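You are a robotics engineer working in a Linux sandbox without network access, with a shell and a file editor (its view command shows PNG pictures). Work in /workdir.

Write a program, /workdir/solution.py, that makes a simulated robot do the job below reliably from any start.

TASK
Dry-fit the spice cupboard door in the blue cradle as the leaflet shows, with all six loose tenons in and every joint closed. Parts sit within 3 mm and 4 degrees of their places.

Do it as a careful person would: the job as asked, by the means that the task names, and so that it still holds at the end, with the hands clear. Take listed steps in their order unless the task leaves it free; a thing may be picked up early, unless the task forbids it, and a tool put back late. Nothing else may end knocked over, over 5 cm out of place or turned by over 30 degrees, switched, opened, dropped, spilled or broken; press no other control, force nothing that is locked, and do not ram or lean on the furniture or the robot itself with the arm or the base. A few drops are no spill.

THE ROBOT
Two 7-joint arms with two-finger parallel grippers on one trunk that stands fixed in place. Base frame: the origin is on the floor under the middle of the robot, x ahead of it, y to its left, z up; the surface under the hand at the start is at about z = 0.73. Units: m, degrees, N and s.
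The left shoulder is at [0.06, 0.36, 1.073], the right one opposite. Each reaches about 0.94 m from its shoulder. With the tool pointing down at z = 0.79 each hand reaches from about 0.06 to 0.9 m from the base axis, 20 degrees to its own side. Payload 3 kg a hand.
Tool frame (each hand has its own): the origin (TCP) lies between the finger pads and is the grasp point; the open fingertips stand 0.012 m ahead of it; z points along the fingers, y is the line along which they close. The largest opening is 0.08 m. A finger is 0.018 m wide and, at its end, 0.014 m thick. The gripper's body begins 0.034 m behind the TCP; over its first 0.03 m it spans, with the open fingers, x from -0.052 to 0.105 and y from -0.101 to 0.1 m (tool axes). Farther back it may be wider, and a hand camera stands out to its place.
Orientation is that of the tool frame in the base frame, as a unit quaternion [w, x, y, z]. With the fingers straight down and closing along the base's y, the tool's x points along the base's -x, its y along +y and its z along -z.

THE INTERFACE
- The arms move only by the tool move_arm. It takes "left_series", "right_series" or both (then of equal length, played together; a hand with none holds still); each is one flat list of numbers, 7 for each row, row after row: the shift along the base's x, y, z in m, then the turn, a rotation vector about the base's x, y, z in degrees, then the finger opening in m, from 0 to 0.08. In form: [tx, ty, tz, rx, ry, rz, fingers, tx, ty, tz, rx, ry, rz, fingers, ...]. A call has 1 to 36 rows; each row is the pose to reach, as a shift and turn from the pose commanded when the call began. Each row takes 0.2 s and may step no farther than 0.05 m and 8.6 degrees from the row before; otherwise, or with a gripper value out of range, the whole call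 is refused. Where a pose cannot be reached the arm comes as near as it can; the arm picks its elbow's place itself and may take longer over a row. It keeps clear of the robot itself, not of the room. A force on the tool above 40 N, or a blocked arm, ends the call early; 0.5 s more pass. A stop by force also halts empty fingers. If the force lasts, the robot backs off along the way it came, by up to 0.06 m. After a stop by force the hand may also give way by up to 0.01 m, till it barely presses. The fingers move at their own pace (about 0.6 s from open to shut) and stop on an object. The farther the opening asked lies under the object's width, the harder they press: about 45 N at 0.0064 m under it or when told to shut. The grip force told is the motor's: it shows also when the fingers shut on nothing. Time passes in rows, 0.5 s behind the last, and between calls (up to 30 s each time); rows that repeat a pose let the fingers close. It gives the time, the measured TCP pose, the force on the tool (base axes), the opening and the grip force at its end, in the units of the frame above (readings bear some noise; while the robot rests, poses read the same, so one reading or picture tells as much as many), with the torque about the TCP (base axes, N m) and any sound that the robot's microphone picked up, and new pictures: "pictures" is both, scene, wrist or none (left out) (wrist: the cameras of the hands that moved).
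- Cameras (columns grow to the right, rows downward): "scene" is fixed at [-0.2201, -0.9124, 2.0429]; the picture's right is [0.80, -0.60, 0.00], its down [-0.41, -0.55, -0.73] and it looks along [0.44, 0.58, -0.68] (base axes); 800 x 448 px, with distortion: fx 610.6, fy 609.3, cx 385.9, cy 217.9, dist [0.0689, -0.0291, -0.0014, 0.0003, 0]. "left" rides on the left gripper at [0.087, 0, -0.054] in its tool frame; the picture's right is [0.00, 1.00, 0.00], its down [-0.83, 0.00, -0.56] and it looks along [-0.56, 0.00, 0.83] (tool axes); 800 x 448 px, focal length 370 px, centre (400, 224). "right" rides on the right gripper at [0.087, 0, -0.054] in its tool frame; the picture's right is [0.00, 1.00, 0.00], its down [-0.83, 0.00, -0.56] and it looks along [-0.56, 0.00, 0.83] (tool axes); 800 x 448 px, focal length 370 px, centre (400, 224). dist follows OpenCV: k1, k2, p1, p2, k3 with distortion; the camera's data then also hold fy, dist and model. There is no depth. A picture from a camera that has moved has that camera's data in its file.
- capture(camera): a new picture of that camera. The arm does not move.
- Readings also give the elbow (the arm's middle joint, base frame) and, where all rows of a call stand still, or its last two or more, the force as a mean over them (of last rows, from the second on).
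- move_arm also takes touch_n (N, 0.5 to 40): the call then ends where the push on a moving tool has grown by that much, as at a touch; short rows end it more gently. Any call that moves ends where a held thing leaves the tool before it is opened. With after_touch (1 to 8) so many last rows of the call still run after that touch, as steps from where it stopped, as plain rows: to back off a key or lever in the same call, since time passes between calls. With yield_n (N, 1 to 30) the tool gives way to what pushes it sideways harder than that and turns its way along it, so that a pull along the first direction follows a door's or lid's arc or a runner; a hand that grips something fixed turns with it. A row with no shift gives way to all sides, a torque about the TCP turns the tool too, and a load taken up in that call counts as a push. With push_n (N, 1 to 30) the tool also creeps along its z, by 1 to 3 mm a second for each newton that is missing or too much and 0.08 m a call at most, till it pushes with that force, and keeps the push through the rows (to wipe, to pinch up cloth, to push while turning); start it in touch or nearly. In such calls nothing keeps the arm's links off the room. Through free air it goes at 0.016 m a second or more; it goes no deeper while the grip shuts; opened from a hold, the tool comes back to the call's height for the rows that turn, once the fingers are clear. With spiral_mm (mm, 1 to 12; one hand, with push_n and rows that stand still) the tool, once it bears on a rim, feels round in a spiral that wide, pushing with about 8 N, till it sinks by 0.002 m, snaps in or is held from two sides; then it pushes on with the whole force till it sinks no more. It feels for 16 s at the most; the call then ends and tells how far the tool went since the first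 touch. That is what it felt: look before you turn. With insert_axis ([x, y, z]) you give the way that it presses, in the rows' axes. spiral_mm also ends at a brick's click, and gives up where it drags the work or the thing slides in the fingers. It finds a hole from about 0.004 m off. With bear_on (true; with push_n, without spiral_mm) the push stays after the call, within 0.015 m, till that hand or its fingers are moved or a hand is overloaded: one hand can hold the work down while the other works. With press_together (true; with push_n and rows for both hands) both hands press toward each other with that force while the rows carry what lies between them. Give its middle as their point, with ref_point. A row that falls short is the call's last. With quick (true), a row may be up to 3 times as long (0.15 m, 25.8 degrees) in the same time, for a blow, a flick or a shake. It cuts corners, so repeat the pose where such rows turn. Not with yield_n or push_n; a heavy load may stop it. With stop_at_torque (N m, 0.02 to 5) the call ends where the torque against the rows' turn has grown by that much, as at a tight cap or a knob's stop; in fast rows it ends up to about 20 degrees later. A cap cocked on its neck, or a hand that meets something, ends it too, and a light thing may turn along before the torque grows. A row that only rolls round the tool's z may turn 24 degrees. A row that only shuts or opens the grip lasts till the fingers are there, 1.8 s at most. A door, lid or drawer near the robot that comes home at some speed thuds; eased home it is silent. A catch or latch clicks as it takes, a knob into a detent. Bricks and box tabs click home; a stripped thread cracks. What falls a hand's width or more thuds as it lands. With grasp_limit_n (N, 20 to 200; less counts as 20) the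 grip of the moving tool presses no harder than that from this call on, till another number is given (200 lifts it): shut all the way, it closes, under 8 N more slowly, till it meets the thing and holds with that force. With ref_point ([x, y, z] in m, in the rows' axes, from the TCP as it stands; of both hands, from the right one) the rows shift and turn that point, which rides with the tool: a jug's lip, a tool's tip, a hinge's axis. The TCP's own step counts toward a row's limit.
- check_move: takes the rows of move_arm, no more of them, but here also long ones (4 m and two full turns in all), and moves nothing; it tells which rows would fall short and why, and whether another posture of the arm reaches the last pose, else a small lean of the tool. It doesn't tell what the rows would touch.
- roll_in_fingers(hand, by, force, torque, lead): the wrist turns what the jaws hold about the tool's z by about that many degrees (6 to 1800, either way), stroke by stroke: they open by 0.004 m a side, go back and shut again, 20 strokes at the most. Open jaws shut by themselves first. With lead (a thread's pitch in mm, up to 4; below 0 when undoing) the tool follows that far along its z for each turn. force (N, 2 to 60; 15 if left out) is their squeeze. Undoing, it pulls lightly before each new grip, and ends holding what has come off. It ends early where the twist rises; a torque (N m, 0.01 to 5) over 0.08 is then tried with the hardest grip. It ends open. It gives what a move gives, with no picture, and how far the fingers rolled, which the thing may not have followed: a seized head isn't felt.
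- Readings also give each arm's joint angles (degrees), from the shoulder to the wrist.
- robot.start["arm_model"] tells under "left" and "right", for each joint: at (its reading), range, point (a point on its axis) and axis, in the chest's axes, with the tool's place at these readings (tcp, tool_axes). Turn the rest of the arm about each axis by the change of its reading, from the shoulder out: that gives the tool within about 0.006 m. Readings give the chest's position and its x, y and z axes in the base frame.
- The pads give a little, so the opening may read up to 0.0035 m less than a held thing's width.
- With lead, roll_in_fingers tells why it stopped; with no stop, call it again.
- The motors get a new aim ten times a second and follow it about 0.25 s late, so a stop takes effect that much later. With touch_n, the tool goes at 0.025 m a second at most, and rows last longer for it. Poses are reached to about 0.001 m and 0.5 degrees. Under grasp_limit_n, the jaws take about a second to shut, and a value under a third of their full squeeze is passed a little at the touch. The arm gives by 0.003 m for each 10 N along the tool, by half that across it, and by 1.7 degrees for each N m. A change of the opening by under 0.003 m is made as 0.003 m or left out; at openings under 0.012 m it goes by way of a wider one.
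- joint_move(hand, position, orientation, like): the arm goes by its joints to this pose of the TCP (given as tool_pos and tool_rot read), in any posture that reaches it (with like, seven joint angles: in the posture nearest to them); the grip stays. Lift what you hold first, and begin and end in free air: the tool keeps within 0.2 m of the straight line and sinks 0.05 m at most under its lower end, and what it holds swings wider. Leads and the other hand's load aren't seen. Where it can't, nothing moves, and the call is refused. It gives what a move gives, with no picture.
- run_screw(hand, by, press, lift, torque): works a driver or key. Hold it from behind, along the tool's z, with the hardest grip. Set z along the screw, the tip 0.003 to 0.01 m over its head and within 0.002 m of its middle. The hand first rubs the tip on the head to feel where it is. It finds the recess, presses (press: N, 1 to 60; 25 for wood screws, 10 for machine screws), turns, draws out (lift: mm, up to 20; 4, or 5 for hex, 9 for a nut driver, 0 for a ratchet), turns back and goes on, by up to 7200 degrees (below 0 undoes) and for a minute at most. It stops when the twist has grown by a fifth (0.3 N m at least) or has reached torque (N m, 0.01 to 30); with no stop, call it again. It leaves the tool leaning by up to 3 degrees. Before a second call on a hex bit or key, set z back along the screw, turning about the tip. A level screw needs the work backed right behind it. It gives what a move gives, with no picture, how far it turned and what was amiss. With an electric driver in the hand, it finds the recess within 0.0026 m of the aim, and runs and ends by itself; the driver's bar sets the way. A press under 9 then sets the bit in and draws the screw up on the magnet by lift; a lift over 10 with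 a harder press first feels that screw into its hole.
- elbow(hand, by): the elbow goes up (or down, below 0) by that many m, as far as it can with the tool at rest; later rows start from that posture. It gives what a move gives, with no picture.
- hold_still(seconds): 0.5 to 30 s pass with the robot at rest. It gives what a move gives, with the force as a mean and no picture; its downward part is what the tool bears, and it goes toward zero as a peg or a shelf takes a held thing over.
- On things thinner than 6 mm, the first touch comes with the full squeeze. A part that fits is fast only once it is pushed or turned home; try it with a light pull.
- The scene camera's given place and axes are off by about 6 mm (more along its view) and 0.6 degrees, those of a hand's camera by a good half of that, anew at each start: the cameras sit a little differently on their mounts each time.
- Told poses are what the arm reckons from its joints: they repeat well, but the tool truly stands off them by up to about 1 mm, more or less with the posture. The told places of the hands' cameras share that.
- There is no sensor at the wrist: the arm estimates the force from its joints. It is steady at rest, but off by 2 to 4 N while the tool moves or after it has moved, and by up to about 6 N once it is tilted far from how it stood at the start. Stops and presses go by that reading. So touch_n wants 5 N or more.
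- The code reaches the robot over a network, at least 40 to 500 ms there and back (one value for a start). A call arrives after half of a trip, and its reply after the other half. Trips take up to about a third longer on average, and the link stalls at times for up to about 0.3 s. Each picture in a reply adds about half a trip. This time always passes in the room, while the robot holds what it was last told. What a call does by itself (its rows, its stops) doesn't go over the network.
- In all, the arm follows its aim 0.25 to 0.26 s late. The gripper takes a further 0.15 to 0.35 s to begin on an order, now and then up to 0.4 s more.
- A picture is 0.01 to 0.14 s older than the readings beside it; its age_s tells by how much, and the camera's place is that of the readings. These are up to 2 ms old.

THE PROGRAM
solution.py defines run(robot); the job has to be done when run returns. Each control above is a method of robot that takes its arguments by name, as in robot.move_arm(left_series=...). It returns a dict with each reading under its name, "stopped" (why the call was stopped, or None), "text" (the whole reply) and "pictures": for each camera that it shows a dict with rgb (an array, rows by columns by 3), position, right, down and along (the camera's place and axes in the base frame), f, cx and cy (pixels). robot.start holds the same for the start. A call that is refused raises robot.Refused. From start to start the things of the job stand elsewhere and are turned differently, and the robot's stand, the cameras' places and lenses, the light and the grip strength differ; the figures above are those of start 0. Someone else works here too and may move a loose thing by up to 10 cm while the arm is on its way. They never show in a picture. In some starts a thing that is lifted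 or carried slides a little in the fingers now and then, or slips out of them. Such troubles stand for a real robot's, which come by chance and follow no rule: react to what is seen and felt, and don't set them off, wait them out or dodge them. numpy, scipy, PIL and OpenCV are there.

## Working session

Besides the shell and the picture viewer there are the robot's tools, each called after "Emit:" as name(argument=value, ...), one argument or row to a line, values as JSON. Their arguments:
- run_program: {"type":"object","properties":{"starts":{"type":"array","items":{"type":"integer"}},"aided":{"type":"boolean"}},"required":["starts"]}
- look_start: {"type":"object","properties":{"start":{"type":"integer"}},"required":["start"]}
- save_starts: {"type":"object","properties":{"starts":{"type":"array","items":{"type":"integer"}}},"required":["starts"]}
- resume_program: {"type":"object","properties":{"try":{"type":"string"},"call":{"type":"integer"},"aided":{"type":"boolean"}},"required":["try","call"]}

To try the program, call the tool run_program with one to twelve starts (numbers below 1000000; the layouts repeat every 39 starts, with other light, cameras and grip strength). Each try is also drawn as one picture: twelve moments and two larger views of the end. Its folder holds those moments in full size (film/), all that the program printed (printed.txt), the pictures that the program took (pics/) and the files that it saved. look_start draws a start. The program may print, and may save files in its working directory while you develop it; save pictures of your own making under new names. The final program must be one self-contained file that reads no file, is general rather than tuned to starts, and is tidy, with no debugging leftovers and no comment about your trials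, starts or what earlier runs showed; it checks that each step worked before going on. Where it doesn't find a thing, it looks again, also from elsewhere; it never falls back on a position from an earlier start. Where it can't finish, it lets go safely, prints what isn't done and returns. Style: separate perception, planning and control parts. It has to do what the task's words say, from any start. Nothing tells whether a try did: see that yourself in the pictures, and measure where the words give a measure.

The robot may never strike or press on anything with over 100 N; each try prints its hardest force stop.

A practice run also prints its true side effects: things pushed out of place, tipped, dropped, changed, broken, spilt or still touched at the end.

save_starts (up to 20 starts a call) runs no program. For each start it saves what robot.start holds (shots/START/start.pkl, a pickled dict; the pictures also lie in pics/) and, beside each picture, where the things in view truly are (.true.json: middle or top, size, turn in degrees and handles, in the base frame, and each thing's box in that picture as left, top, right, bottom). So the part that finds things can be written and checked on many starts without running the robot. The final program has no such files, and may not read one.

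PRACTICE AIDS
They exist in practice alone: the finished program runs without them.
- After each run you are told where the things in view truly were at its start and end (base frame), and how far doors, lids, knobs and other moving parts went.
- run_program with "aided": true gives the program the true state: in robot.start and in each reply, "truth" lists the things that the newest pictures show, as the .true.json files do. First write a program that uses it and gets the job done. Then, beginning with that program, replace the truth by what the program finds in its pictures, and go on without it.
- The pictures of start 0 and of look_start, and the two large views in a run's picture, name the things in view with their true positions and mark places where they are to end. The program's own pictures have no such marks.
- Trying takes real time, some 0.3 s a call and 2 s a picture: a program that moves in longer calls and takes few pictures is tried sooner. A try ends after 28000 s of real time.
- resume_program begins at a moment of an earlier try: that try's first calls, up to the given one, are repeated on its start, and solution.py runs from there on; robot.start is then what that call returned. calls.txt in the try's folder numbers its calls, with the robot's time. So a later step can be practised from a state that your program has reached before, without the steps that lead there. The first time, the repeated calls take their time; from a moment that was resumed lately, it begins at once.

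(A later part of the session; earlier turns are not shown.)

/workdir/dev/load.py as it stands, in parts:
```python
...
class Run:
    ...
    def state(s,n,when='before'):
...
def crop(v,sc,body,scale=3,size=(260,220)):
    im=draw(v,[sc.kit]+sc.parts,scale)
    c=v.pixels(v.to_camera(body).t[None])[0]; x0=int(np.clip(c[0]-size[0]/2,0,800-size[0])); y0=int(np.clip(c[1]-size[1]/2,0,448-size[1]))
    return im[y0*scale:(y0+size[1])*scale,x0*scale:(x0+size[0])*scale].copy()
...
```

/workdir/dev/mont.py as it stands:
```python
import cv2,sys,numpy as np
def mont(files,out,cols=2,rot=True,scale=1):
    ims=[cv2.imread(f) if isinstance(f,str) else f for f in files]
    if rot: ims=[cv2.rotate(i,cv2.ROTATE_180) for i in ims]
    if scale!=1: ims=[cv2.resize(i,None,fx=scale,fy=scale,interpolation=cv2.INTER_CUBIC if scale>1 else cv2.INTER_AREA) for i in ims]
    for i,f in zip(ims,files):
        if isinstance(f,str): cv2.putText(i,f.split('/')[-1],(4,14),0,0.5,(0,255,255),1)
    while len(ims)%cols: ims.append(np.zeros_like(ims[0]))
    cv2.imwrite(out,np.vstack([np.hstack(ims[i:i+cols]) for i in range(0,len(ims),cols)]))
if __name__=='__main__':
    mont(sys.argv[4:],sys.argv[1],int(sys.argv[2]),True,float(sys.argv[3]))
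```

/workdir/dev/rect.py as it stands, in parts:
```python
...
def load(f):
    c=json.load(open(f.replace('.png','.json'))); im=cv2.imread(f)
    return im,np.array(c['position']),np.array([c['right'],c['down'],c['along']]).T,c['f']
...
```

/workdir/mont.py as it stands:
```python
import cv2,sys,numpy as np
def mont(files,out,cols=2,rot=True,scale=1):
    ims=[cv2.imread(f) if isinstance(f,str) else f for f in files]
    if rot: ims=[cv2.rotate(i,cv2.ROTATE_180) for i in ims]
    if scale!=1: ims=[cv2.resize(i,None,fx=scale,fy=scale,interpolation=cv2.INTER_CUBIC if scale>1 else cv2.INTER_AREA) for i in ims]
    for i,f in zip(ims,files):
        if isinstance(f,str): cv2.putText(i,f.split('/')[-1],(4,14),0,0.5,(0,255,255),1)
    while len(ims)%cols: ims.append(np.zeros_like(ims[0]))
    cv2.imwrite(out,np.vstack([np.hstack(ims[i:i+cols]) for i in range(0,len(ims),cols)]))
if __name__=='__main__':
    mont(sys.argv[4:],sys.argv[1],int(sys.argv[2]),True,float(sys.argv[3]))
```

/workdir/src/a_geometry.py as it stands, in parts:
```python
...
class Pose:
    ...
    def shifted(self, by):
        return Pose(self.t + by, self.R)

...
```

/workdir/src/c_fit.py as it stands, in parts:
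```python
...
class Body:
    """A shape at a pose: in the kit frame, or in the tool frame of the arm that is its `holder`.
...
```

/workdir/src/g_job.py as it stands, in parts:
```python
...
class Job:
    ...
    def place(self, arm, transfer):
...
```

Emit:
run_program(
  starts=[160,161,190,173,179,185,187,194,157,163],
  aided=true,
)

```text
start 160: the program ran to its end; ended at 796 s after 426 calls; force stops 0; side effects: none; picture: runs/018_start160/film.png
truly, at the start (base frame, m): grooved stile middle [0.545, 0.11, 0.765], turned -90.0 degrees; grooved stile middle [0.615, 0.11, 0.765], turned -90.0 degrees; end rail middle [0.753, 0.461, 0.801], turned -34.0 degrees; twin groove rail middle [0.546, 0.335, 0.801], turned 103.0 degrees; end rail middle [0.792, 0.358, 0.801], turned -56.0 degrees; painted door panel middle [0.722, -0.18, 0.812], turned -90.0 degrees; painted door panel middle [0.782, -0.18, 0.812], turned -90.0 degrees; loose tenon middle [0.555, -0.135, 0.763], turned -90.0 degrees; loose tenon middle [0.555, -0.182, 0.763], turned -90.0 degrees; loose tenon middle [0.555, -0.229, 0.763], turned -90.0 degrees; loose tenon middle [0.61, -0.135, 0.763], turned -90.0 degrees; loose tenon middle [0.61, -0.182, 0.763], turned -90.0 degrees; loose tenon middle [0.61, -0.229, 0.763], turned -90.0 degrees; door cradle middle [0.735, 0.11, 0.757], turned -90.0 degrees; door kit board middle [0.675, 0.11, 0.75], turned -90.0 degrees
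truly, at the end (base frame, m): grooved stile middle [0.735, 0.111, 0.773], turned -90.0 degrees; grooved stile middle [0.734, 0.111, 0.943], turned -90.0 degrees; end rail middle [0.735, -0.03, 0.858], turned 90.0 degrees; twin groove rail middle [0.735, 0.111, 0.858], turned 90.0 degrees; end rail middle [0.735, 0.252, 0.858], turned -90.0 degrees; painted door panel middle [0.735, 0.179, 0.857], turned -90.0 degrees; painted door panel middle [0.735, 0.041, 0.857], turned -90.0 degrees
truly, parts that move: way bar (green end pushed in: it drives in; red: o slides from -5 (shut) to 5 (open) mm: 5 at the start, 5 to 5 on the way, 5 at the end; electric cross screwdriver shaft turns from 0 (shut) to 360 (open) degrees: 0 at the start, 0 to 0 on the way, 0 at the end
The door is dry-fitted in the cradle.

start 161: the program ran to its end; ended at 790 s after 445 calls; force stops 0; side effects: none; picture: runs/018_start161/film.png
truly, at the start (base frame, m): grooved stile middle [0.595, -0.04, 0.765], turned -90.0 degrees; grooved stile middle [0.665, -0.04, 0.765], turned -90.0 degrees; end rail middle [0.578, 0.259, 0.801], turned 148.0 degrees; twin groove rail middle [0.822, 0.214, 0.801], turned 140.0 degrees; end rail middle [0.702, 0.021, 0.801], turned -97.0 degrees; painted door panel middle [0.772, -0.33, 0.812], turned -90.0 degrees; painted door panel middle [0.835, -0.33, 0.812], turned -90.0 degrees; loose tenon middle [0.605, -0.285, 0.763], turned -90.0 degrees; loose tenon middle [0.605, -0.332, 0.763], turned -90.0 degrees; loose tenon middle [0.605, -0.379, 0.763], turned -90.0 degrees; loose tenon middle [0.66, -0.285, 0.763], turned -90.0 degrees; loose tenon middle [0.66, -0.332, 0.763], turned -90.0 degrees; loose tenon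 middle [0.66, -0.379, 0.763], turned -90.0 degrees; door kit board middle [0.725, -0.04, 0.75], turned -90.0 degrees; door cradle middle [0.785, -0.04, 0.757], turned -90.0 degrees
truly, at the end (base frame, m): grooved stile middle [0.785, -0.039, 0.773], turned -90.0 degrees; grooved stile middle [0.784, -0.039, 0.943], turned -90.0 degrees; end rail middle [0.785, -0.18, 0.858], turned 90.0 degrees; twin groove rail middle [0.785, -0.039, 0.858], turned -90.0 degrees; end rail middle [0.784, 0.102, 0.858], turned -90.0 degrees; painted door panel middle [0.784, 0.032, 0.857], turned -90.0 degrees; painted door panel middle [0.785, -0.109, 0.857], turned -90.0 degrees
truly, parts that move: way bar (green end pushed in: it drives in; red: o slides from -5 (shut) to 5 (open) mm: 5 at the start, 5 to 5 on the way, 5 at the end
The door is dry-fitted in the cradle.

start 190: the program ran to its end; ended at 1655 s after 683 calls; force stops 0; side effects: none; picture: runs/018_start190/film.png
truly, at the start (base frame, m): grooved stile middle [0.595, -0.04, 0.765], turned -90.0 degrees; grooved stile middle [0.665, -0.04, 0.765], turned -90.0 degrees; end rail middle [0.681, 0.159, 0.801], turned 0.0 degrees; twin groove rail middle [0.609, 0.325, 0.801], turned -49.0 degrees; end rail middle [0.709, 0.293, 0.801], turned 26.0 degrees; painted door panel middle [0.772, -0.33, 0.812], turned -90.0 degrees; painted door panel middle [0.832, -0.33, 0.812], turned -90.0 degrees; loose tenon middle [0.605, -0.285, 0.763], turned -90.0 degrees; loose tenon middle [0.605, -0.332, 0.763], turned -90.0 degrees; loose tenon middle [0.605, -0.379, 0.763], turned -90.0 degrees; loose tenon middle [0.66, -0.285, 0.763], turned -90.0 degrees; loose tenon middle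 [0.66, -0.332, 0.763], turned -90.0 degrees; loose tenon middle [0.66, -0.379, 0.763], turned -90.0 degrees; door kit board middle [0.725, -0.04, 0.75], turned -90.0 degrees; door cradle middle [0.785, -0.04, 0.757], turned -90.0 degrees; electric cross screwdriver middle [0.979, -0.267, 0.889], turned -90.0 degrees
truly, at the end (base frame, m): grooved stile middle [0.785, -0.039, 0.773], turned -90.0 degrees; grooved stile middle [0.889, -0.041, 0.749], turned -90.0 degrees; end rail middle [0.785, -0.179, 0.858], turned 91.0 degrees; twin groove rail middle [0.785, -0.039, 0.858], turned 90.0 degrees; end rail middle [0.785, 0.102, 0.858], turned -90.0 degrees; painted door panel middle [0.785, 0.033, 0.857], turned -90.0 degrees; painted door panel middle [0.785, -0.108, 0.857], turned -90.0 degrees; loose tenon middle [0.785, 0.103, 0.92], turned -90.0 degrees; loose tenon middle [0.785, -0.038, 0.92], turned -90.0 degrees; loose tenon middle [0.785, -0.179, 0.92], turned -89.0 degrees
truly, parts that move: way bar (green end pushed in: it drives in; red: o slides from -5 (shut) to 5 (open) mm: 5 at the start, 5 to 5 on the way, 5 at the end; electric cross screwdriver shaft turns from 0 (shut) to 360 (open) degrees: 0 at the start, 0 to 0 on the way, 0 at the end
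Trying anew: the right arm was stopped: stopped in row 8 (right hand): the held thing left the tool; the commanded pose is now the measured one.
Trying anew: the top stile isn't in its place.
Trying anew: no way is seen to get the top stile into place.
Trying anew: no way is seen to get the top stile into place.
Not done: no way is seen to get the top stile into place; the top stile isn't fitted.

start 173: the program ran to its end; ended at 926 s after 445 calls; force stops 0; side effects: none; picture: runs/018_start173/film.png
truly, at the start (base frame, m): grooved stile middle [0.545, 0.16, 0.765], turned -90.0 degrees; grooved stile middle [0.615, 0.16, 0.765], turned -90.0 degrees; end rail middle [0.731, 0.504, 0.801], turned -61.0 degrees; twin groove rail middle [0.649, 0.522, 0.801], turned -9.0 degrees; end rail middle [0.53, 0.427, 0.801], turned 70.0 degrees; painted door panel middle [0.722, -0.13, 0.812], turned -90.0 degrees; painted door panel middle [0.782, -0.13, 0.812], turned -90.0 degrees; loose tenon middle [0.555, -0.085, 0.763], turned -90.0 degrees; loose tenon middle [0.555, -0.132, 0.763], turned -90.0 degrees; loose tenon middle [0.555, -0.179, 0.763], turned -90.0 degrees; loose tenon middle [0.61, -0.085, 0.763], turned -90.0 degrees; loose tenon middle [0.61, -0.132, 0.763], turned -90.0 degrees; loose tenon middle [0.61, -0.179, 0.763], turned -90.0 degrees; electric cross screwdriver middle [0.929, -0.067, 0.889], turned -90.0 degrees; cross screwdriver middle [0.93, -0.151, 0.831], turned -90.0 degrees; way bar (green end pushed in: it drives in; red: o middle [0.924, -0.067, 0.838], slid to 0.005 (shut -0.005, open 0.005)
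truly, at the end (base frame, m): grooved stile middle [0.734, 0.159, 0.773], turned -90.0 degrees; grooved stile middle [0.733, 0.158, 0.943], turned -90.0 degrees; end rail middle [0.734, 0.299, 0.858], turned -90.0 degrees; twin groove rail middle [0.734, 0.158, 0.858], turned -90.0 degrees; end rail middle [0.734, 0.018, 0.858], turned 90.0 degrees; painted door panel middle [0.734, 0.226, 0.857], turned -90.0 degrees; painted door panel middle [0.733, 0.089, 0.857], turned -90.0 degrees
truly, parts that move: way bar (green end pushed in: it drives in; red: o slides from -5 (shut) to 5 (open) mm: 5 at the start, 5 to 5 on the way, 5 at the end; electric cross screwdriver shaft turns from 0 (shut) to 360 (open) degrees: 0 at the start, 0 to 0 on the way, 0 at the end
Trying anew: the left arm was stopped: stopped in row 12 (left hand): the held thing left the tool; the commanded pose is now the measured one.
Not done: the left panel isn't seen in its place.

start 179: the program ran to its end; ended at 893 s after 484 calls; force stops 0; side effects: none; picture: runs/018_start179/film.png
truly, at the start (base frame, m): grooved stile middle [0.505, 0.182, 0.761], turned 89.0 degrees; grooved stile middle [0.615, 0.11, 0.765], turned -90.0 degrees; end rail middle [0.51, 0.381, 0.801], turned -14.0 degrees; twin groove rail middle [0.81, 0.378, 0.801], turned 116.0 degrees; end rail middle [0.701, 0.461, 0.801], turned -154.0 degrees; painted door panel middle [0.722, -0.18, 0.812], turned -90.0 degrees; painted door panel middle [0.782, -0.18, 0.812], turned -90.0 degrees; loose tenon middle [0.555, -0.135, 0.763], turned -90.0 degrees; loose tenon middle [0.555, -0.182, 0.763], turned -90.0 degrees; loose tenon middle [0.555, -0.229, 0.763], turned -90.0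 degrees; loose tenon middle [0.61, -0.135, 0.763], turned -90.0 degrees; loose tenon middle [0.61, -0.182, 0.763], turned -90.0 degrees; loose tenon middle [0.61, -0.229, 0.763], turned -90.0 degrees; door kit board middle [0.675, 0.11, 0.75], turned -90.0 degrees; door cradle middle [0.735, 0.11, 0.757], turned -90.0 degrees
truly, at the end (base frame, m): grooved stile middle [0.735, 0.111, 0.773], turned 90.0 degrees; grooved stile middle [0.734, 0.111, 0.943], turned -90.0 degrees; end rail middle [0.735, -0.03, 0.858], turned 90.0 degrees; twin groove rail middle [0.735, 0.111, 0.858], turned 90.0 degrees; end rail middle [0.735, 0.252, 0.858], turned -91.0 degrees; painted door panel middle [0.735, 0.18, 0.857], turned -90.0 degrees; painted door panel middle [0.734, 0.04, 0.857], turned -90.0 degrees
truly, parts that move: way bar (green end pushed in: it drives in; red: o slides from -5 (shut) to 5 (open) mm: 5 at the start, 5 to 5 on the way, 5 at the end
Trying anew: the left arm was stopped: stopped in row 4 (left hand): the held thing left the tool; the commanded pose is now the measured one.
Trying anew: the left arm was stopped: stopped in row 5 (left hand): the held thing left the tool; the commanded pose is now the measured one.
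The door is dry-fitted in the cradle.

start 185: the program ran to its end; ended at 892 s after 444 calls; force stops 0; side effects: none; picture: runs/018_start185/film.png
truly, at the start (base frame, m): grooved stile middle [0.545, 0.11, 0.765], turned -90.0 degrees; grooved stile middle [0.615, 0.11, 0.765], turned -90.0 degrees; end rail middle [0.67, 0.447, 0.801], turned -98.0 degrees; twin groove rail middle [0.503, 0.357, 0.801], turned -110.0 degrees; end rail middle [0.843, 0.269, 0.801], turned -19.0 degrees; painted door panel middle [0.722, -0.18, 0.812], turned -90.0 degrees; painted door panel middle [0.782, -0.18, 0.812], turned -90.0 degrees; loose tenon middle [0.555, -0.135, 0.763], turned -90.0 degrees; loose tenon middle [0.555, -0.182, 0.763], turned -90.0 degrees; loose tenon middle [0.555, -0.229, 0.763], turned -90.0 degrees; loose tenon middle [0.61, -0.135, 0.763], turned -90.0 degrees; loose tenon middle [0.61, -0.182, 0.763], turned -90.0 degrees; loose tenon middle [0.61, -0.229, 0.763], turned -90.0 degrees; door kit board middle [0.675, 0.11, 0.75], turned -90.0 degrees; door cradle middle [0.735, 0.11, 0.757], turned -90.0 degrees
truly, at the end (base frame, m): grooved stile middle [0.735, 0.11, 0.773], turned -90.0 degrees; grooved stile middle [0.735, 0.11, 0.943], turned -90.0 degrees; end rail middle [0.735, -0.031, 0.858], turned 90.0 degrees; twin groove rail middle [0.735, 0.11, 0.858], turned -90.0 degrees; end rail middle [0.735, 0.251, 0.858], turned -90.0 degrees; painted door panel middle [0.735, 0.178, 0.857], turned -90.0 degrees; painted door panel middle [0.735, 0.039, 0.857], turned -90.0 degrees
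truly, parts that move: way bar (green end pushed in: it drives in; red: o slides from -5 (shut) to 5 (open) mm: 5 at the start, 5 to 5 on the way, 5 at the end; electric cross screwdriver shaft turns from 0 (shut) to 360 (open) degrees: 0 at the start, 0 to 0 on the way, 0 at the end
The door is dry-fitted in the cradle.

start 187: the program ran to its end; ended at 1526 s after 697 calls; force stops 0; side effects: none; picture: runs/018_start187/film.png
truly, at the start (base frame, m): grooved stile middle [0.545, 0.11, 0.765], turned -90.0 degrees; grooved stile middle [0.615, 0.11, 0.765], turned -90.0 degrees; end rail middle [0.775, 0.37, 0.801], turned -15.0 degrees; twin groove rail middle [0.848, 0.245, 0.801], turned -109.0 degrees; end rail middle [0.57, 0.466, 0.801], turned 124.0 degrees; painted door panel middle [0.722, -0.18, 0.812], turned -90.0 degrees; painted door panel middle [0.782, -0.18, 0.812], turned -90.0 degrees; loose tenon middle [0.555, -0.135, 0.763], turned -90.0 degrees; loose tenon middle [0.555, -0.182, 0.763], turned -90.0 degrees; loose tenon middle [0.555, -0.229, 0.763], turned -90.0 degrees; loose tenon middle [0.61, -0.135, 0.763], turned -90.0 degrees; loose tenon middle [0.61, -0.182, 0.763], turned -90.0 degrees; loose tenon middle [0.61, -0.229, 0.763], turned -90.0 degrees; door kit board middle [0.675, 0.11, 0.75], turned -90.0 degrees; door cradle middle [0.735, 0.11, 0.757], turned -90.0 degrees; electric cross screwdriver middle [0.929, -0.117, 0.889], turned -90.0 degrees
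truly, at the end (base frame, m): grooved stile middle [0.735, 0.111, 0.773], turned -90.0 degrees; grooved stile middle [0.734, 0.111, 0.943], turned -90.0 degrees; end rail middle [0.735, 0.252, 0.858], turned -91.0 degrees; twin groove rail middle [0.735, 0.111, 0.858], turned -90.0 degrees; end rail middle [0.735, -0.03, 0.858], turned 90.0 degrees; painted door panel middle [0.734, 0.181, 0.857], turned -90.0 degrees; painted door panel middle [0.735, 0.041, 0.857], turned -90.0 degrees
truly, parts that move: way bar (green end pushed in: it drives in; red: o slides from -5 (shut) to 5 (open) mm: 5 at the start, 5 to 5 on the way, 5 at the end
Trying anew: the left arm was stopped: stopped in row 11 (left hand): the held thing left the tool; the commanded pose is now the measured one.
Trying anew: the fingers didn't close on the tenon.
Trying anew: the tenon isn't where it was.
Trying anew: the fingers didn't close on the tenon.
Trying anew: the right arm was stopped: stopped in row 17 (right hand): the held thing left the tool; the commanded pose is now the measured one.
Trying anew: the left arm was stopped: stopped in row 4 (left hand): the held thing left the tool; the commanded pose is now the measured one.
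Trying anew: the right arm was stopped: stopped in row 5 (right hand): the held thing left the tool; the commanded pose is now the measured one.
The door is dry-fitted in the cradle.

start 194: the program ran to its end; ended at 823 s after 431 calls; force stops 0; side effects: none; picture: runs/018_start194/film.png
truly, at the start (base frame, m): grooved stile middle [0.545, 0.11, 0.765], turned -90.0 degrees; grooved stile middle [0.615, 0.11, 0.765], turned -90.0 degrees; end rail middle [0.788, 0.405, 0.801], turned -39.0 degrees; twin groove rail middle [0.559, 0.472, 0.801], turned 118.0 degrees; end rail middle [0.68, 0.462, 0.801], turned -90.0 degrees; painted door panel middle [0.722, -0.18, 0.812], turned -90.0 degrees; painted door panel middle [0.782, -0.18, 0.812], turned -90.0 degrees; loose tenon middle [0.555, -0.135, 0.763], turned -90.0 degrees; loose tenon middle [0.555, -0.182, 0.763], turned -90.0 degrees; loose tenon middle [0.555, -0.229, 0.763], turned -90.0 degrees; loose tenon middle [0.61, -0.135, 0.763], turned -90.0 degrees; loose tenon middle [0.61, -0.182, 0.763], turned -90.0 degrees; loose tenon middle [0.61, -0.229, 0.763], turned -90.0 degrees; door kit board middle [0.675, 0.11, 0.75], turned -90.0 degrees; door cradle middle [0.735, 0.11, 0.757], turned -90.0 degrees; cross screwdriver middle [0.93, -0.201, 0.831], turned -90.0 degrees
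truly, at the end (base frame, m): grooved stile middle [0.735, 0.111, 0.773], turned -90.0 degrees; grooved stile middle [0.734, 0.111, 0.943], turned -90.0 degrees; end rail middle [0.735, 0.252, 0.858], turned -90.0 degrees; twin groove rail middle [0.735, 0.111, 0.858], turned 90.0 degrees; end rail middle [0.735, -0.03, 0.858], turned 90.0 degrees; painted door panel middle [0.735, 0.179, 0.857], turned -90.0 degrees; painted door panel middle [0.734, 0.041, 0.857], turned -90.0 degrees
truly, parts that move: way bar (green end pushed in: it drives in; red: o slides from -5 (shut) to 5 (open) mm: 5 at the start, 5 to 5 on the way, 5 at the end
The door is dry-fitted in the cradle.

start 157: the program ran to its end; ended at 852 s after 439 calls; force stops 0; side effects: none; picture: runs/018_start157/film.png
truly, at the start (base frame, m): grooved stile middle [0.545, 0.06, 0.765], turned -90.0 degrees; grooved stile middle [0.615, 0.06, 0.765], turned -90.0 degrees; end rail middle [0.805, 0.325, 0.801], turned 63.0 degrees; twin groove rail middle [0.813, 0.192, 0.801], turned -82.0 degrees; end rail middle [0.501, 0.093, 0.801], turned -59.0 degrees; painted door panel middle [0.722, -0.23, 0.812], turned -90.0 degrees; painted door panel middle [0.782, -0.23, 0.812], turned -90.0 degrees; loose tenon middle [0.555, -0.185, 0.763], turned -90.0 degrees; loose tenon middle [0.555, -0.232, 0.763], turned -90.0 degrees; loose tenon middle [0.555, -0.279, 0.763], turned -90.0 degrees; loose tenon middle [0.61, -0.185, 0.763], turned -90.0 degrees; loose tenon middle [0.61, -0.232, 0.763], turned -90.0 degrees; loose tenon middle [0.61, -0.279, 0.763], turned -90.0 degrees; door kit board middle [0.675, 0.06, 0.75], turned -90.0 degrees; door cradle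 middle [0.735, 0.06, 0.757], turned -90.0 degrees; cross screwdriver middle [0.93, -0.251, 0.831], turned -90.0 degrees
truly, at the end (base frame, m): grooved stile middle [0.735, 0.059, 0.773], turned -90.0 degrees; grooved stile middle [0.735, 0.059, 0.943], turned -90.0 degrees; end rail middle [0.736, 0.2, 0.858], turned -90.0 degrees; twin groove rail middle [0.735, 0.059, 0.858], turned -90.0 degrees; end rail middle [0.735, -0.082, 0.858], turned 90.0 degrees; painted door panel middle [0.735, 0.129, 0.857], turned -90.0 degrees; painted door panel middle [0.735, -0.011, 0.857], turned -90.0 degrees
truly, parts that move: way bar (green end pushed in: it drives in; red: o slides from -5 (shut) to 5 (open) mm: 5 at the start, 5 to 5 on the way, 5 at the end; electric cross screwdriver shaft turns from 0 (shut) to 360 (open) degrees: 0 at the start, 0 to 0 on the way, 0 at the end
The door is dry-fitted in the cradle.

start 163: the program ran to its end; ended at 853 s after 426 calls; force stops 0; side effects: none; picture: runs/018_start163/film.png
truly, at the start (base frame, m): grooved stile middle [0.545, 0.06, 0.765], turned -90.0 degrees; grooved stile middle [0.615, 0.06, 0.765], turned -90.0 degrees; end rail middle [0.508, 0.386, 0.801], turned -30.0 degrees; twin groove rail middle [0.658, 0.168, 0.801], turned -90.0 degrees; end rail middle [0.77, 0.287, 0.801], turned -115.0 degrees; painted door panel middle [0.722, -0.23, 0.812], turned -90.0 degrees; painted door panel middle [0.782, -0.23, 0.812], turned -90.0 degrees; loose tenon middle [0.555, -0.185, 0.763], turned -90.0 degrees; loose tenon middle [0.555, -0.232, 0.763], turned -90.0 degrees; loose tenon middle [0.555, -0.279, 0.763], turned -90.0 degrees; loose tenon middle [0.61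, -0.185, 0.763], turned -90.0 degrees; loose tenon middle [0.61, -0.232, 0.763], turned -90.0 degrees; loose tenon middle [0.61, -0.279, 0.763], turned -90.0 degrees; door kit board middle [0.675, 0.06, 0.75], turned -90.0 degrees; door cradle middle [0.735, 0.06, 0.757], turned -90.0 degrees; cross screwdriver middle [0.93, -0.251, 0.831], turned -90.0 degrees
truly, at the end (base frame, m): grooved stile middle [0.735, 0.061, 0.773], turned -90.0 degrees; grooved stile middle [0.734, 0.06, 0.943], turned -90.0 degrees; end rail middle [0.735, -0.081, 0.858], turned 90.0 degrees; twin groove rail middle [0.735, 0.061, 0.858], turned -90.0 degrees; end rail middle [0.735, 0.202, 0.858], turned -90.0 degrees; painted door panel middle [0.735, 0.132, 0.857], turned -90.0 degrees; painted door panel middle [0.734, -0.009, 0.857], turned -90.0 degrees
truly, parts that move: way bar (green end pushed in: it drives in; red: o slides from -5 (shut) to 5 (open) mm: 5 at the start, 5 to 5 on the way, 5 at the end; electric cross screwdriver shaft turns from 0 (shut) to 360 (open) degrees: 0 at the start, 0 to 0 on the way, 0 at the end
The door is dry-fitted in the cradle.
```

```bash
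cd /workdir; grep -nE "===|MISHAP|NOTE|search|truth new|!!|untwist" runs/018_start190/log.txt | sed -E 's/ +/ /g' | cut -c1-210 | tail -32; echo; tail -12 runs/018_start173/log.txt | sed -E 's/ +/ /g' | cut -c1-200; grep -h untwist runs/018*/log.txt | sed -E 's/ +/ /g' | head -20
```

```text
404:451 MISHAP the top stile isn't in its place
405:451 NOTE recover top stile [('l', array([-241., 169., 401.]), 40.0), ('r', array([ -1., 7., 259.]), 0.0)] clock 946.9
408:458 truth new: grooved stile [104. -1. 10.] -90.0 90
409:470 search 7 views 8s [] missing ['top stile']
410:481 search 5 views 6s [('top stile', [104.0, -2.0, 10.0], -90, 91, ' err[ 0.2 -1. 0.1] yaw+0 tilt90')] missing []
411:483 untwist left [ 32. -65. -42. 148. -37. 90. -34.] -> [-26. -45. -0. 151. -0. 74. -71.] [0.2 0.4 0.5]
412:493 search 5 views 7s [('top stile', [104.0, -1.0, 10.0], -90, 90, ' err[-0.1 -0.4 0.1] yaw+0 tilt90')] missing []
413:510 search 7 views 11s [] missing ['top stile']
414:527 search 7 views 13s [('top stile', [104.0, -2.0, 10.0], -90, 90, ' err[ 0.1 -0.9 -0.4] yaw+0 tilt90')] missing []
415:527 NOTE planning 0s none
416:527 MISHAP no way is seen to get the top stile into place
417:527 NOTE recover None [('r', array([-114., -300., 229.]), 80.0)] clock 1164.5
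419:542 search 6 views 8s [] missing ['top stile']
420:553 search 5 views 7s [('top stile', [104.0, -1.0, 10.0], 90, 90, ' err[-0.3 -0.3 -0.1] yaw+0 tilt90')] missing []
421:556 untwist right [ -86. -66. 42. 148. 38. 91. -110.] -> [-26. -46. -0. 152. -0. 74. -71.] [-0.5 0.2 0. ]
422:568 search 5 views 7s [('top stile', [104.0, -2.0, 10.0], -90, 91, ' err[ 0.2 -0.9 0.3] yaw+0 tilt90')] missing []
423:570 untwist left [ 52. -84. -47. 146. -49. 107. -19.] -> [-26. -45. -0. 151. -0. 74. -72.] [0.2 0.2 0.5]
424:585 search 7 views 11s [('top stile', [106.0, -2.0, 9.0], -90, 90, ' err[ 1.6 -0.7 -0.7] yaw-0 tilt90')] missing []
425:588 untwist right [-144. 69. 136. 148. -40. 93. -30.] -> [-26. -45. -0. 151. 0. 74. -72.] [-0.1 0. 0.4]
426:603 search 7 views 11s [('top stile', [103.0, -1.0, 12.0], 90, 90, ' err[-1.4 -0.5 2. ] yaw-0 tilt90')] missing []
427:603 NOTE planning 0s none
428:603 MISHAP no way is seen to get the top stile into place
429:603 NOTE recover None [('l', array([-150., 264., 230.]), 80.0)] clock 1397.6
431:621 search 7 views 9s [('top stile', [2.0, 0.0, 213.0], 93, 1, ' err[ 1.6 1. -15.3] yaw+3 tilt0')] missing []
432:632 search 5 views 7s [('top stile', [104.0, -1.0, 10.0], 90, 90, ' err[-0.1 -0.3 0. ] yaw+0 tilt90')] missing []
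433:646 search 5 views 6s [('top stile', [104.0, -2.0, 10.0], 90, 91, ' err[ 0.2 -1. 0.4] yaw+0 tilt90')] missing []
434:648 untwist left [ 52. -84. -47. 146. -50. 107. -18.] -> [-26. -45. -0. 151. -0. 74. -72.] [-0.1 -0.1 0.3]
435:663 search 7 views 10s [('top stile', [104.0, -2.0, 10.0], 90, 90, ' err[ 0.5 -0.8 -0.4] yaw-0 tilt90')] missing []
436:666 untwist right [-144. 69. 137. 148. -40. 93. -30.] -> [-26. -46. -0. 152. -0. 74. -72.] [-0.2 0.1 0.4]
437:681 search 7 views 9s [] missing ['top stile']
438:681 NOTE planning 0s none
439:681 NOTE impasse no way is seen to get the top stile into place

431 look l tcp[ -0.6 0.7 282.9] arm[-0.7 0.7 0.9] kit 641/0.92
 bottom stile 216/0.97 at[-0.2 -0.7 34.7] moved[ 0.1 -0. 0. 0.1 -0. -0. ] err[-0.2 0.3 0.7] yaw+0 tilt0
 twin rail 70/0.59 at[ -0.8 -1.7 120.3] moved[-0.2 -0. -0. 0. 0. -0. ] err[-0.8 0.3 1.3] yaw-0 tilt0
433 grip 0 gap 0.0 force 33.6
434 push -3.0 -> -0.8 off [-0.4 -0.1] F[1.8, 0.7, 6.6] at [-1.3 0. ]
435 push -10.4 -> -0.8 off [-0.1 -0.1] F[1.2, 2.2, 17.5] at [-1.3 0. ]
436 push -14.4 -> -0.9 off [-0.8 -0.1] F[2.1, 2.0, 24.0] at [-1.3 0. ]
437 push -16.5 -> -0.9 off [-0.5 -0.1] F[1.2, 1.6, 27.2] at [-1.3 0. ]
438 push -17.6 -> -0.9 off [-0.7 -0.1] F[1.8, 2.5, 29.2] at [-1.3 0. ]
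439 push -1.4 -> -0.8 off [ 0.1 -0.2] F[1.7, 1.1, 4.9] at [-1.3 0. ]
440 PRESSED top stile proud -0.9
445 end real 1324 clock 926.0
173 untwist left [-143. 69. 136. 148. -40. 94. -30.] -> [-26. -45. -0. 151. -0. 74. -71.] [ 0.3 -0.3 0.3]
417 untwist left [ -84. -65. 41. 149. 37. 90. -109.] -> [-26. -45. -0. 151. -0. 74. -72.] [0.2 0.2 0. ]
140 untwist right [-142. 70. 136. 148. -41. 94. -29.] -> [-26. -45. -0. 151. -0. 74. -72.] [0.3 0.2 0.6]
162 untwist left [ 113. 54. -149. 150. 25. 81. -96.] -> [-26. -45. -0. 151. -0. 74. -71.] [-0.4 -0.1 0.1]
253 untwist left [ 35. -68. -43. 148. -39. 92. -32.] -> [-26. -45. -0. 151. -0. 74. -71.] [ 0.2 0. -0.1]
280 untwist right [-143. 70. 136. 148. -41. 94. -30.] -> [-26. -45. -0. 151. -0. 74. -72.] [ 0.1 -0.3 0. ]
347 untwist left [ 115. 53. -150. 150. 24. 80. -96.] -> [-26. -45. -0. 151. 0. 74. -72.] [ 0.1 -0.1 0.4]
178 untwist left [-142. 70. 136. 148. -41. 94. -29.] -> [-26. -45. -0. 151. -0. 74. -71.] [0.3 0. 0.1]
354 untwist right [ 29. -63. -41. 148. -35. 88. -36.] -> [-26. -45. -0. 151. -0. 74. -71.] [ 0.1 -0.1 0.1]
483 untwist left [ 32. -65. -42. 148. -37. 90. -34.] -> [-26. -45. -0. 151. -0. 74. -71.] [0.2 0.4 0.5]
556 untwist right [ -86. -66. 42. 148. 38. 91. -110.] -> [-26. -46. -0. 152. -0. 74. -71.] [-0.5 0.2 0. ]
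570 untwist left [ 52. -84. -47. 146. -49. 107. -19.] -> [-26. -45. -0. 151. -0. 74. -72.] [0.2 0.2 0.5]
588 untwist right [-144. 69. 136. 148. -40. 93. -30.] -> [-26. -45. -0. 151. 0. 74. -72.] [-0.1 0. 0.4]
648 untwist left [ 52. -84. -47. 146. -50. 107. -18.] -> [-26. -45. -0. 151. -0. 74. -72.] [-0.1 -0.1 0.3]
666 untwist right [-144. 69. 137. 148. -40. 93. -30.] -> [-26. -46. -0. 152. -0. 74. -72.] [-0.2 0.1 0.4]
```

```bash
cd /workdir; grep -nE "===|MISHAP" runs/018_start173/log.txt | sed -E 's/ +/ /g' | cut -c1-150; awk '/=== panel/{f=1} /=== tenon/{if(f)exit} f' runs/018_start173/log.txt | grep -vE "low:|bottom stile|rail " | sed -E 's/ +/ /g' | cut -c1-170
```

```text
4: 27 === bottom stile at [-190.3 0. 26.9] -> bottom stile [ 0. 0. 34.5] by left tool [-90. 0. -0.2] grasp [0. 0. 8.5] open 42/20/20 cost 0.0 clock 10
24: 49 === tenon at [-180. -245. 24.] -> lower left tenon [ 0. 141. 56.] by left tool [-90. 0. 0.] grasp [ 0. 0. 15.7] open 30/8/8 cost 0.0 clock 151.
47: 73 === tenon at [-180.2 -292.3 24. ] -> lower middle tenon [ 0. 0. 56.] by left tool [-89.8 0. 0.2] grasp [ 0. 0. 15.7] open 30/8/8 cost 0.0 clock
74: 98 === tenon at [-180.2 -339.4 24. ] -> lower right tenon [ 0. -141. 56.] by left tool [-89.9 0. 0. ] grasp [ 0. 0. 15.7] open 30/8/8 cost 0.1 clo
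79:104 MISHAP the left arm was stopped: stopped in row 12 (left hand): the held thing left the tool; the commanded pose is now the measured one
85:122 === tenon at [ -75.3 -194.1 11.5] -> the other hand [-150. -161.9 170. ] by right tool [90.4 10. 0.6] grasp [ -8.1 -0. -10. ] open 30/8/8 cost 
116:162 === end rail at [ -3.9 344.3 62.7] -> left rail [ 0. 141. 119.5] by left tool [-60.9 0. 0.1] grasp [ 0. 0. 48.5] open 42/20/20 cost 0.0 clock 
139:187 === twin rail at [-86.6 362.3 62.9] -> middle rail [ 0. 0. 119.5] by left tool [-9.4 -0.1 0.1] grasp [ 0. 0. 48.5] open 42/20/20 cost 0.0 cloc
167:215 === end rail at [-205.3 267.2 63.1] -> right rail [ 0. -141. 119.5] by left tool [-109.8 -0. 0. ] grasp [ 0. 0. 48.5] open 42/20/20 cost 0.3 c
195:243 === panel at [ -13.2 -289.8 73. ] -> left panel [ 0. 70.5 118. ] by left tool [-89.9 -10. 1.9] grasp [ 0. 0. 56.4] open 47/25/6 cost 3.8 clock
227:277 === panel at [ 46.8 -291.3 72.9] -> right panel [ 0. -70.5 118. ] by right tool [ 91.3 -20. -2.5] grasp [-25. -0. 57.4] open 28/6/6 cost 5.3 c
248:302 === tenon at [-125.1 -244.8 24. ] -> upper left tenon [ 0. 141. 181.] by left tool [-89.3 0.2 -0.4] grasp [ 0. 0. 15.7] open 30/8/8 cost 0.0 c
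275:329 === tenon at [-125.2 -292. 24.1] -> upper middle tenon [ 0. 0. 181.] by left tool [-89.2 0.2 0.2] grasp [ 0. 0. 15.7] open 30/8/8 cost 0.0 clo
305:353 === tenon at [-125.1 -339.4 24.1] -> upper right tenon [ 0. -141. 181.] by left tool [-89.4 -9.8 -0.1] grasp [ 0. 0. 17.1] open 30/8/8 cost 0.
331:379 === top stile at [-120.2 0.2 27.1] -> top stile [ 0. 0. 204.5] by left tool [-89.9 -0. -0.1] grasp [0. 0. 8.5] open 42/20/20 cost 0.0 clock 80
243 === panel at [ -13.2 -289.8 73. ] -> left panel [ 0. 70.5 118. ] by left tool [-89.9 -10. 1.9] grasp [ 0. 0. 56.4] open 47/25/6 cost 3.8 clock 543.6 real 752
245 look l tcp[ -24.5 -289.1 174.1] arm[1.3 0.9 0.1] kit 684/0.96
 panel 125/0.94 at[ -13.5 -290.2 73. ] moved[-0.4 0.2 0. -0.7 -0. -0.2] err[-0.5 -0.2 -0. ] yaw+0 tilt3
247 grip 0 gap 6.0 force 43.7
250 look l tcp[ 1.5 70.5 333.6] arm[ 0.1 1.1 -1.5] kit 582/0.91
252 look r tcp[-209.9 -78. 383.8] arm[-0.7 -1.5 0.9] kit 628/0.89
 SLID HELD panel 80/0.91 at[ 2. 71.9 273.9] moved[ 1.3 -0.5 -3.3 -0.3 0.9 -0.5] err[-0. 1.9 -0.1] yaw-0 tilt1
254 look l tcp[ 0.4 68.5 315.9] arm[ 0.4 1.5 -1.5] kit 587/0.85
255 look r tcp[-210.5 -77.9 383.3] arm[-0.1 -1. 1.2] kit 629/0.89
 SLID HELD panel 90/0.88 at[ 0.2 70.4 256.4] moved[ 1. -0.2 -3.2 -0.2 0.9 -0.6] err[ 0.2 2.4 -0.6] yaw-0 tilt0
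256 push 126.5 -> 132.3 off [0. 0.2] F[0.1, 1.6, 9.9] at [-0.6 68.4]
257 push 140.0 -> 140.1 off [-0. 0.4] F[1.4, 0.4, 0.3] at [-0.6 68.4]
258 look l tcp[ -1.5 69.1 317.3] arm[ 0.6 0.6 -1.4] kit 589/0.92
259 look r tcp[-210.6 -77.8 383.3] arm[ 0. -0.9 1.2] kit 630/0.90
 SLID HELD panel 88/0.89 at[ -0.8 71.1 257.4] moved[ 1.2 -1. -3.5 -0.3 1.3 -1.2] err[ 0.2 3.1 -0.6] yaw-1 tilt1
260 push 126.5 -> 132.3 off [-0.1 0.6] F[0.1, 1.0, 9.7] at [-3. 67.4]
261 push 140.0 -> 140.2 off [-0.6 -0. ] F[1.0, 0.1, 0.4] at [-3. 67.4]
262 look l tcp[ -3.7 67.1 318. ] arm[ 0.3 0.3 -1.2] kit 603/0.92
263 look r tcp[-210.5 -78. 383.3] arm[ 0. -1. 1.1] kit 630/0.89
 SLID HELD panel 87/0.89 at[ -3.5 69.3 258.7] moved[ 1. -0.7 -2.9 -0.4 1. -1.5] err[-0.5 2.3 -0.3] yaw-2 tilt1
264 push 126.5 -> 126.5 off [0. 0.2] F[0.2, 0.9, 1.4] at [-0.4 67.3]
266 push -3.0 -> 6.3 off [0.6 0.3] F[1.5, 2.5, 15.6] at [-0.4 67.3]
267 push 5.8 -> 6.6 off [ 0.1 -0. ] F[2.6, 2.3, 2.6] at [-0.4 67.3]
268 grip 18 gap 18.0 force 0.2
270 grip 0 gap 0.0 force 33.8
271 push -3.0 -> 1.1 off [-0.5 0.3] F[0.8, -0.1, 8.1] at [-0.5 60.3]
272 push 0.6 -> 1.3 off [-0.4 0.3] F[0.8, 0.6, 3.7] at [-0.5 60.3]
273 PRESSED left panel proud 1.1
275 look l tcp[ 0.2 66.5 231. ] arm[ 0.2 1.2 -0.3] kit 636/0.82
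 panel 71/0.75 at[ -1. 70.2 118. ] moved[ 0.3 0.3 0. -0.1 0. 0.3] err[-1. 3.2 0. ] yaw-0 tilt0
277 === panel at [ 46.8 -291.3 72.9] -> right panel [ 0. -70.5 118. ] by right tool [ 91.3 -20. -2.5] grasp [-25. -0. 57.4] open 28/6/6 cost 5.3 clock 614.3 real 863
279 look r tcp[ 44.8 -315.9 174.4] arm[-0.2 -2.2 0.8] kit 930/0.83
 panel 87/0.95 at[ 46.7 -291.3 72.9] moved[ 0. 0.1 0. -0.8 0. -0.3] err[ 0.7 -1.3 -0.1] yaw+0 tilt3
281 grip 0 gap 6.0 force 44.0
284 look r tcp[ 1.5 -98.2 334.5] arm[ 0.3 -1.1 -1.8] kit 492/0.94
286 look l tcp[-179.9 55.3 367.8] arm[-1.4 -0.4 0.9] kit 632/0.89
 SLID HELD panel 124/0.92 at[ 1.6 -71. 275.8] moved[ 1.9 -0.2 -1.9 -0.1 -0.2 -0. ] err[-0.4 -1. -0.2] yaw+0 tilt0
288 look r tcp[ 0.7 -98.1 315.2] arm[ 0.2 -1.3 -1.7] kit 504/0.94
289 look l tcp[-179.9 55.4 367.8] arm[-1.3 -0.2 0.8] kit 629/0.89
 SLID HELD panel 118/0.95 at[ 0.8 -70.7 256.4] moved[ 2. -0.3 -2. -0.1 -0. 0. ] err[-0.2 -0.7 0.4] yaw+0 tilt0
290 push 126.5 -> 125.8 off [-0.1 0.1] F[0.3, -2.4, 2.3] at [ -0.2 -98.5]
292 push -3.0 -> -0.1 off [-0.6 -0.1] F[1.3, -0.6, 7.2] at [ -0.2 -98.5]
293 push -0.6 -> -0.1 off [-0.4 0. ] F[1.4, -0.7, 3.3] at [ -0.2 -98.5]
294 grip 18 gap 18.0 force 0.1
296 grip 0 gap 0.0 force 34.1
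297 push -3.0 -> 1.3 off [-0.3 -0.2] F[0.7, -0.2, 7.1] at [ -0. -94.1]
298 push 0.8 -> 1.4 off [-0.3 -0.1] F[0.6, -0.1, 4.4] at [ -0. -94.1]
299 PRESSED right panel proud 1.3
301 look r tcp[ 0.4 -98.6 230.9] arm[ 0.6 -1.6 -1.2] kit 568/0.94
 panel 44/0.95 at[ -0.6 -69.3 118.1] moved[ 2. 0.5 0.1 -0.1 -0. -0. ] err[0.4 1.7 0.1] yaw-0 tilt0
```

```bash
cd /workdir; export OMP_NUM_THREADS=1 OPENBLAS_NUM_THREADS=1; cat > /tmp/t1.py <<'E'
exec(open('/workdir/dev/load.py').read())
run=Run('018_start173')
ims=[]
for n in (255,289,275):
    v,sc,f=run.state(n,'after')
    p=[p for p in f if p.kind=='panel'][0]
    ims.append(crop(v,sc,Body('panel',p.place.shifted(Z*(-0.02 if p.holder else 0.069))),3,(200,280)))
mont(ims,'v/a.png',3)
E
python3 /tmp/t1.py
```

```text
(no output)
```

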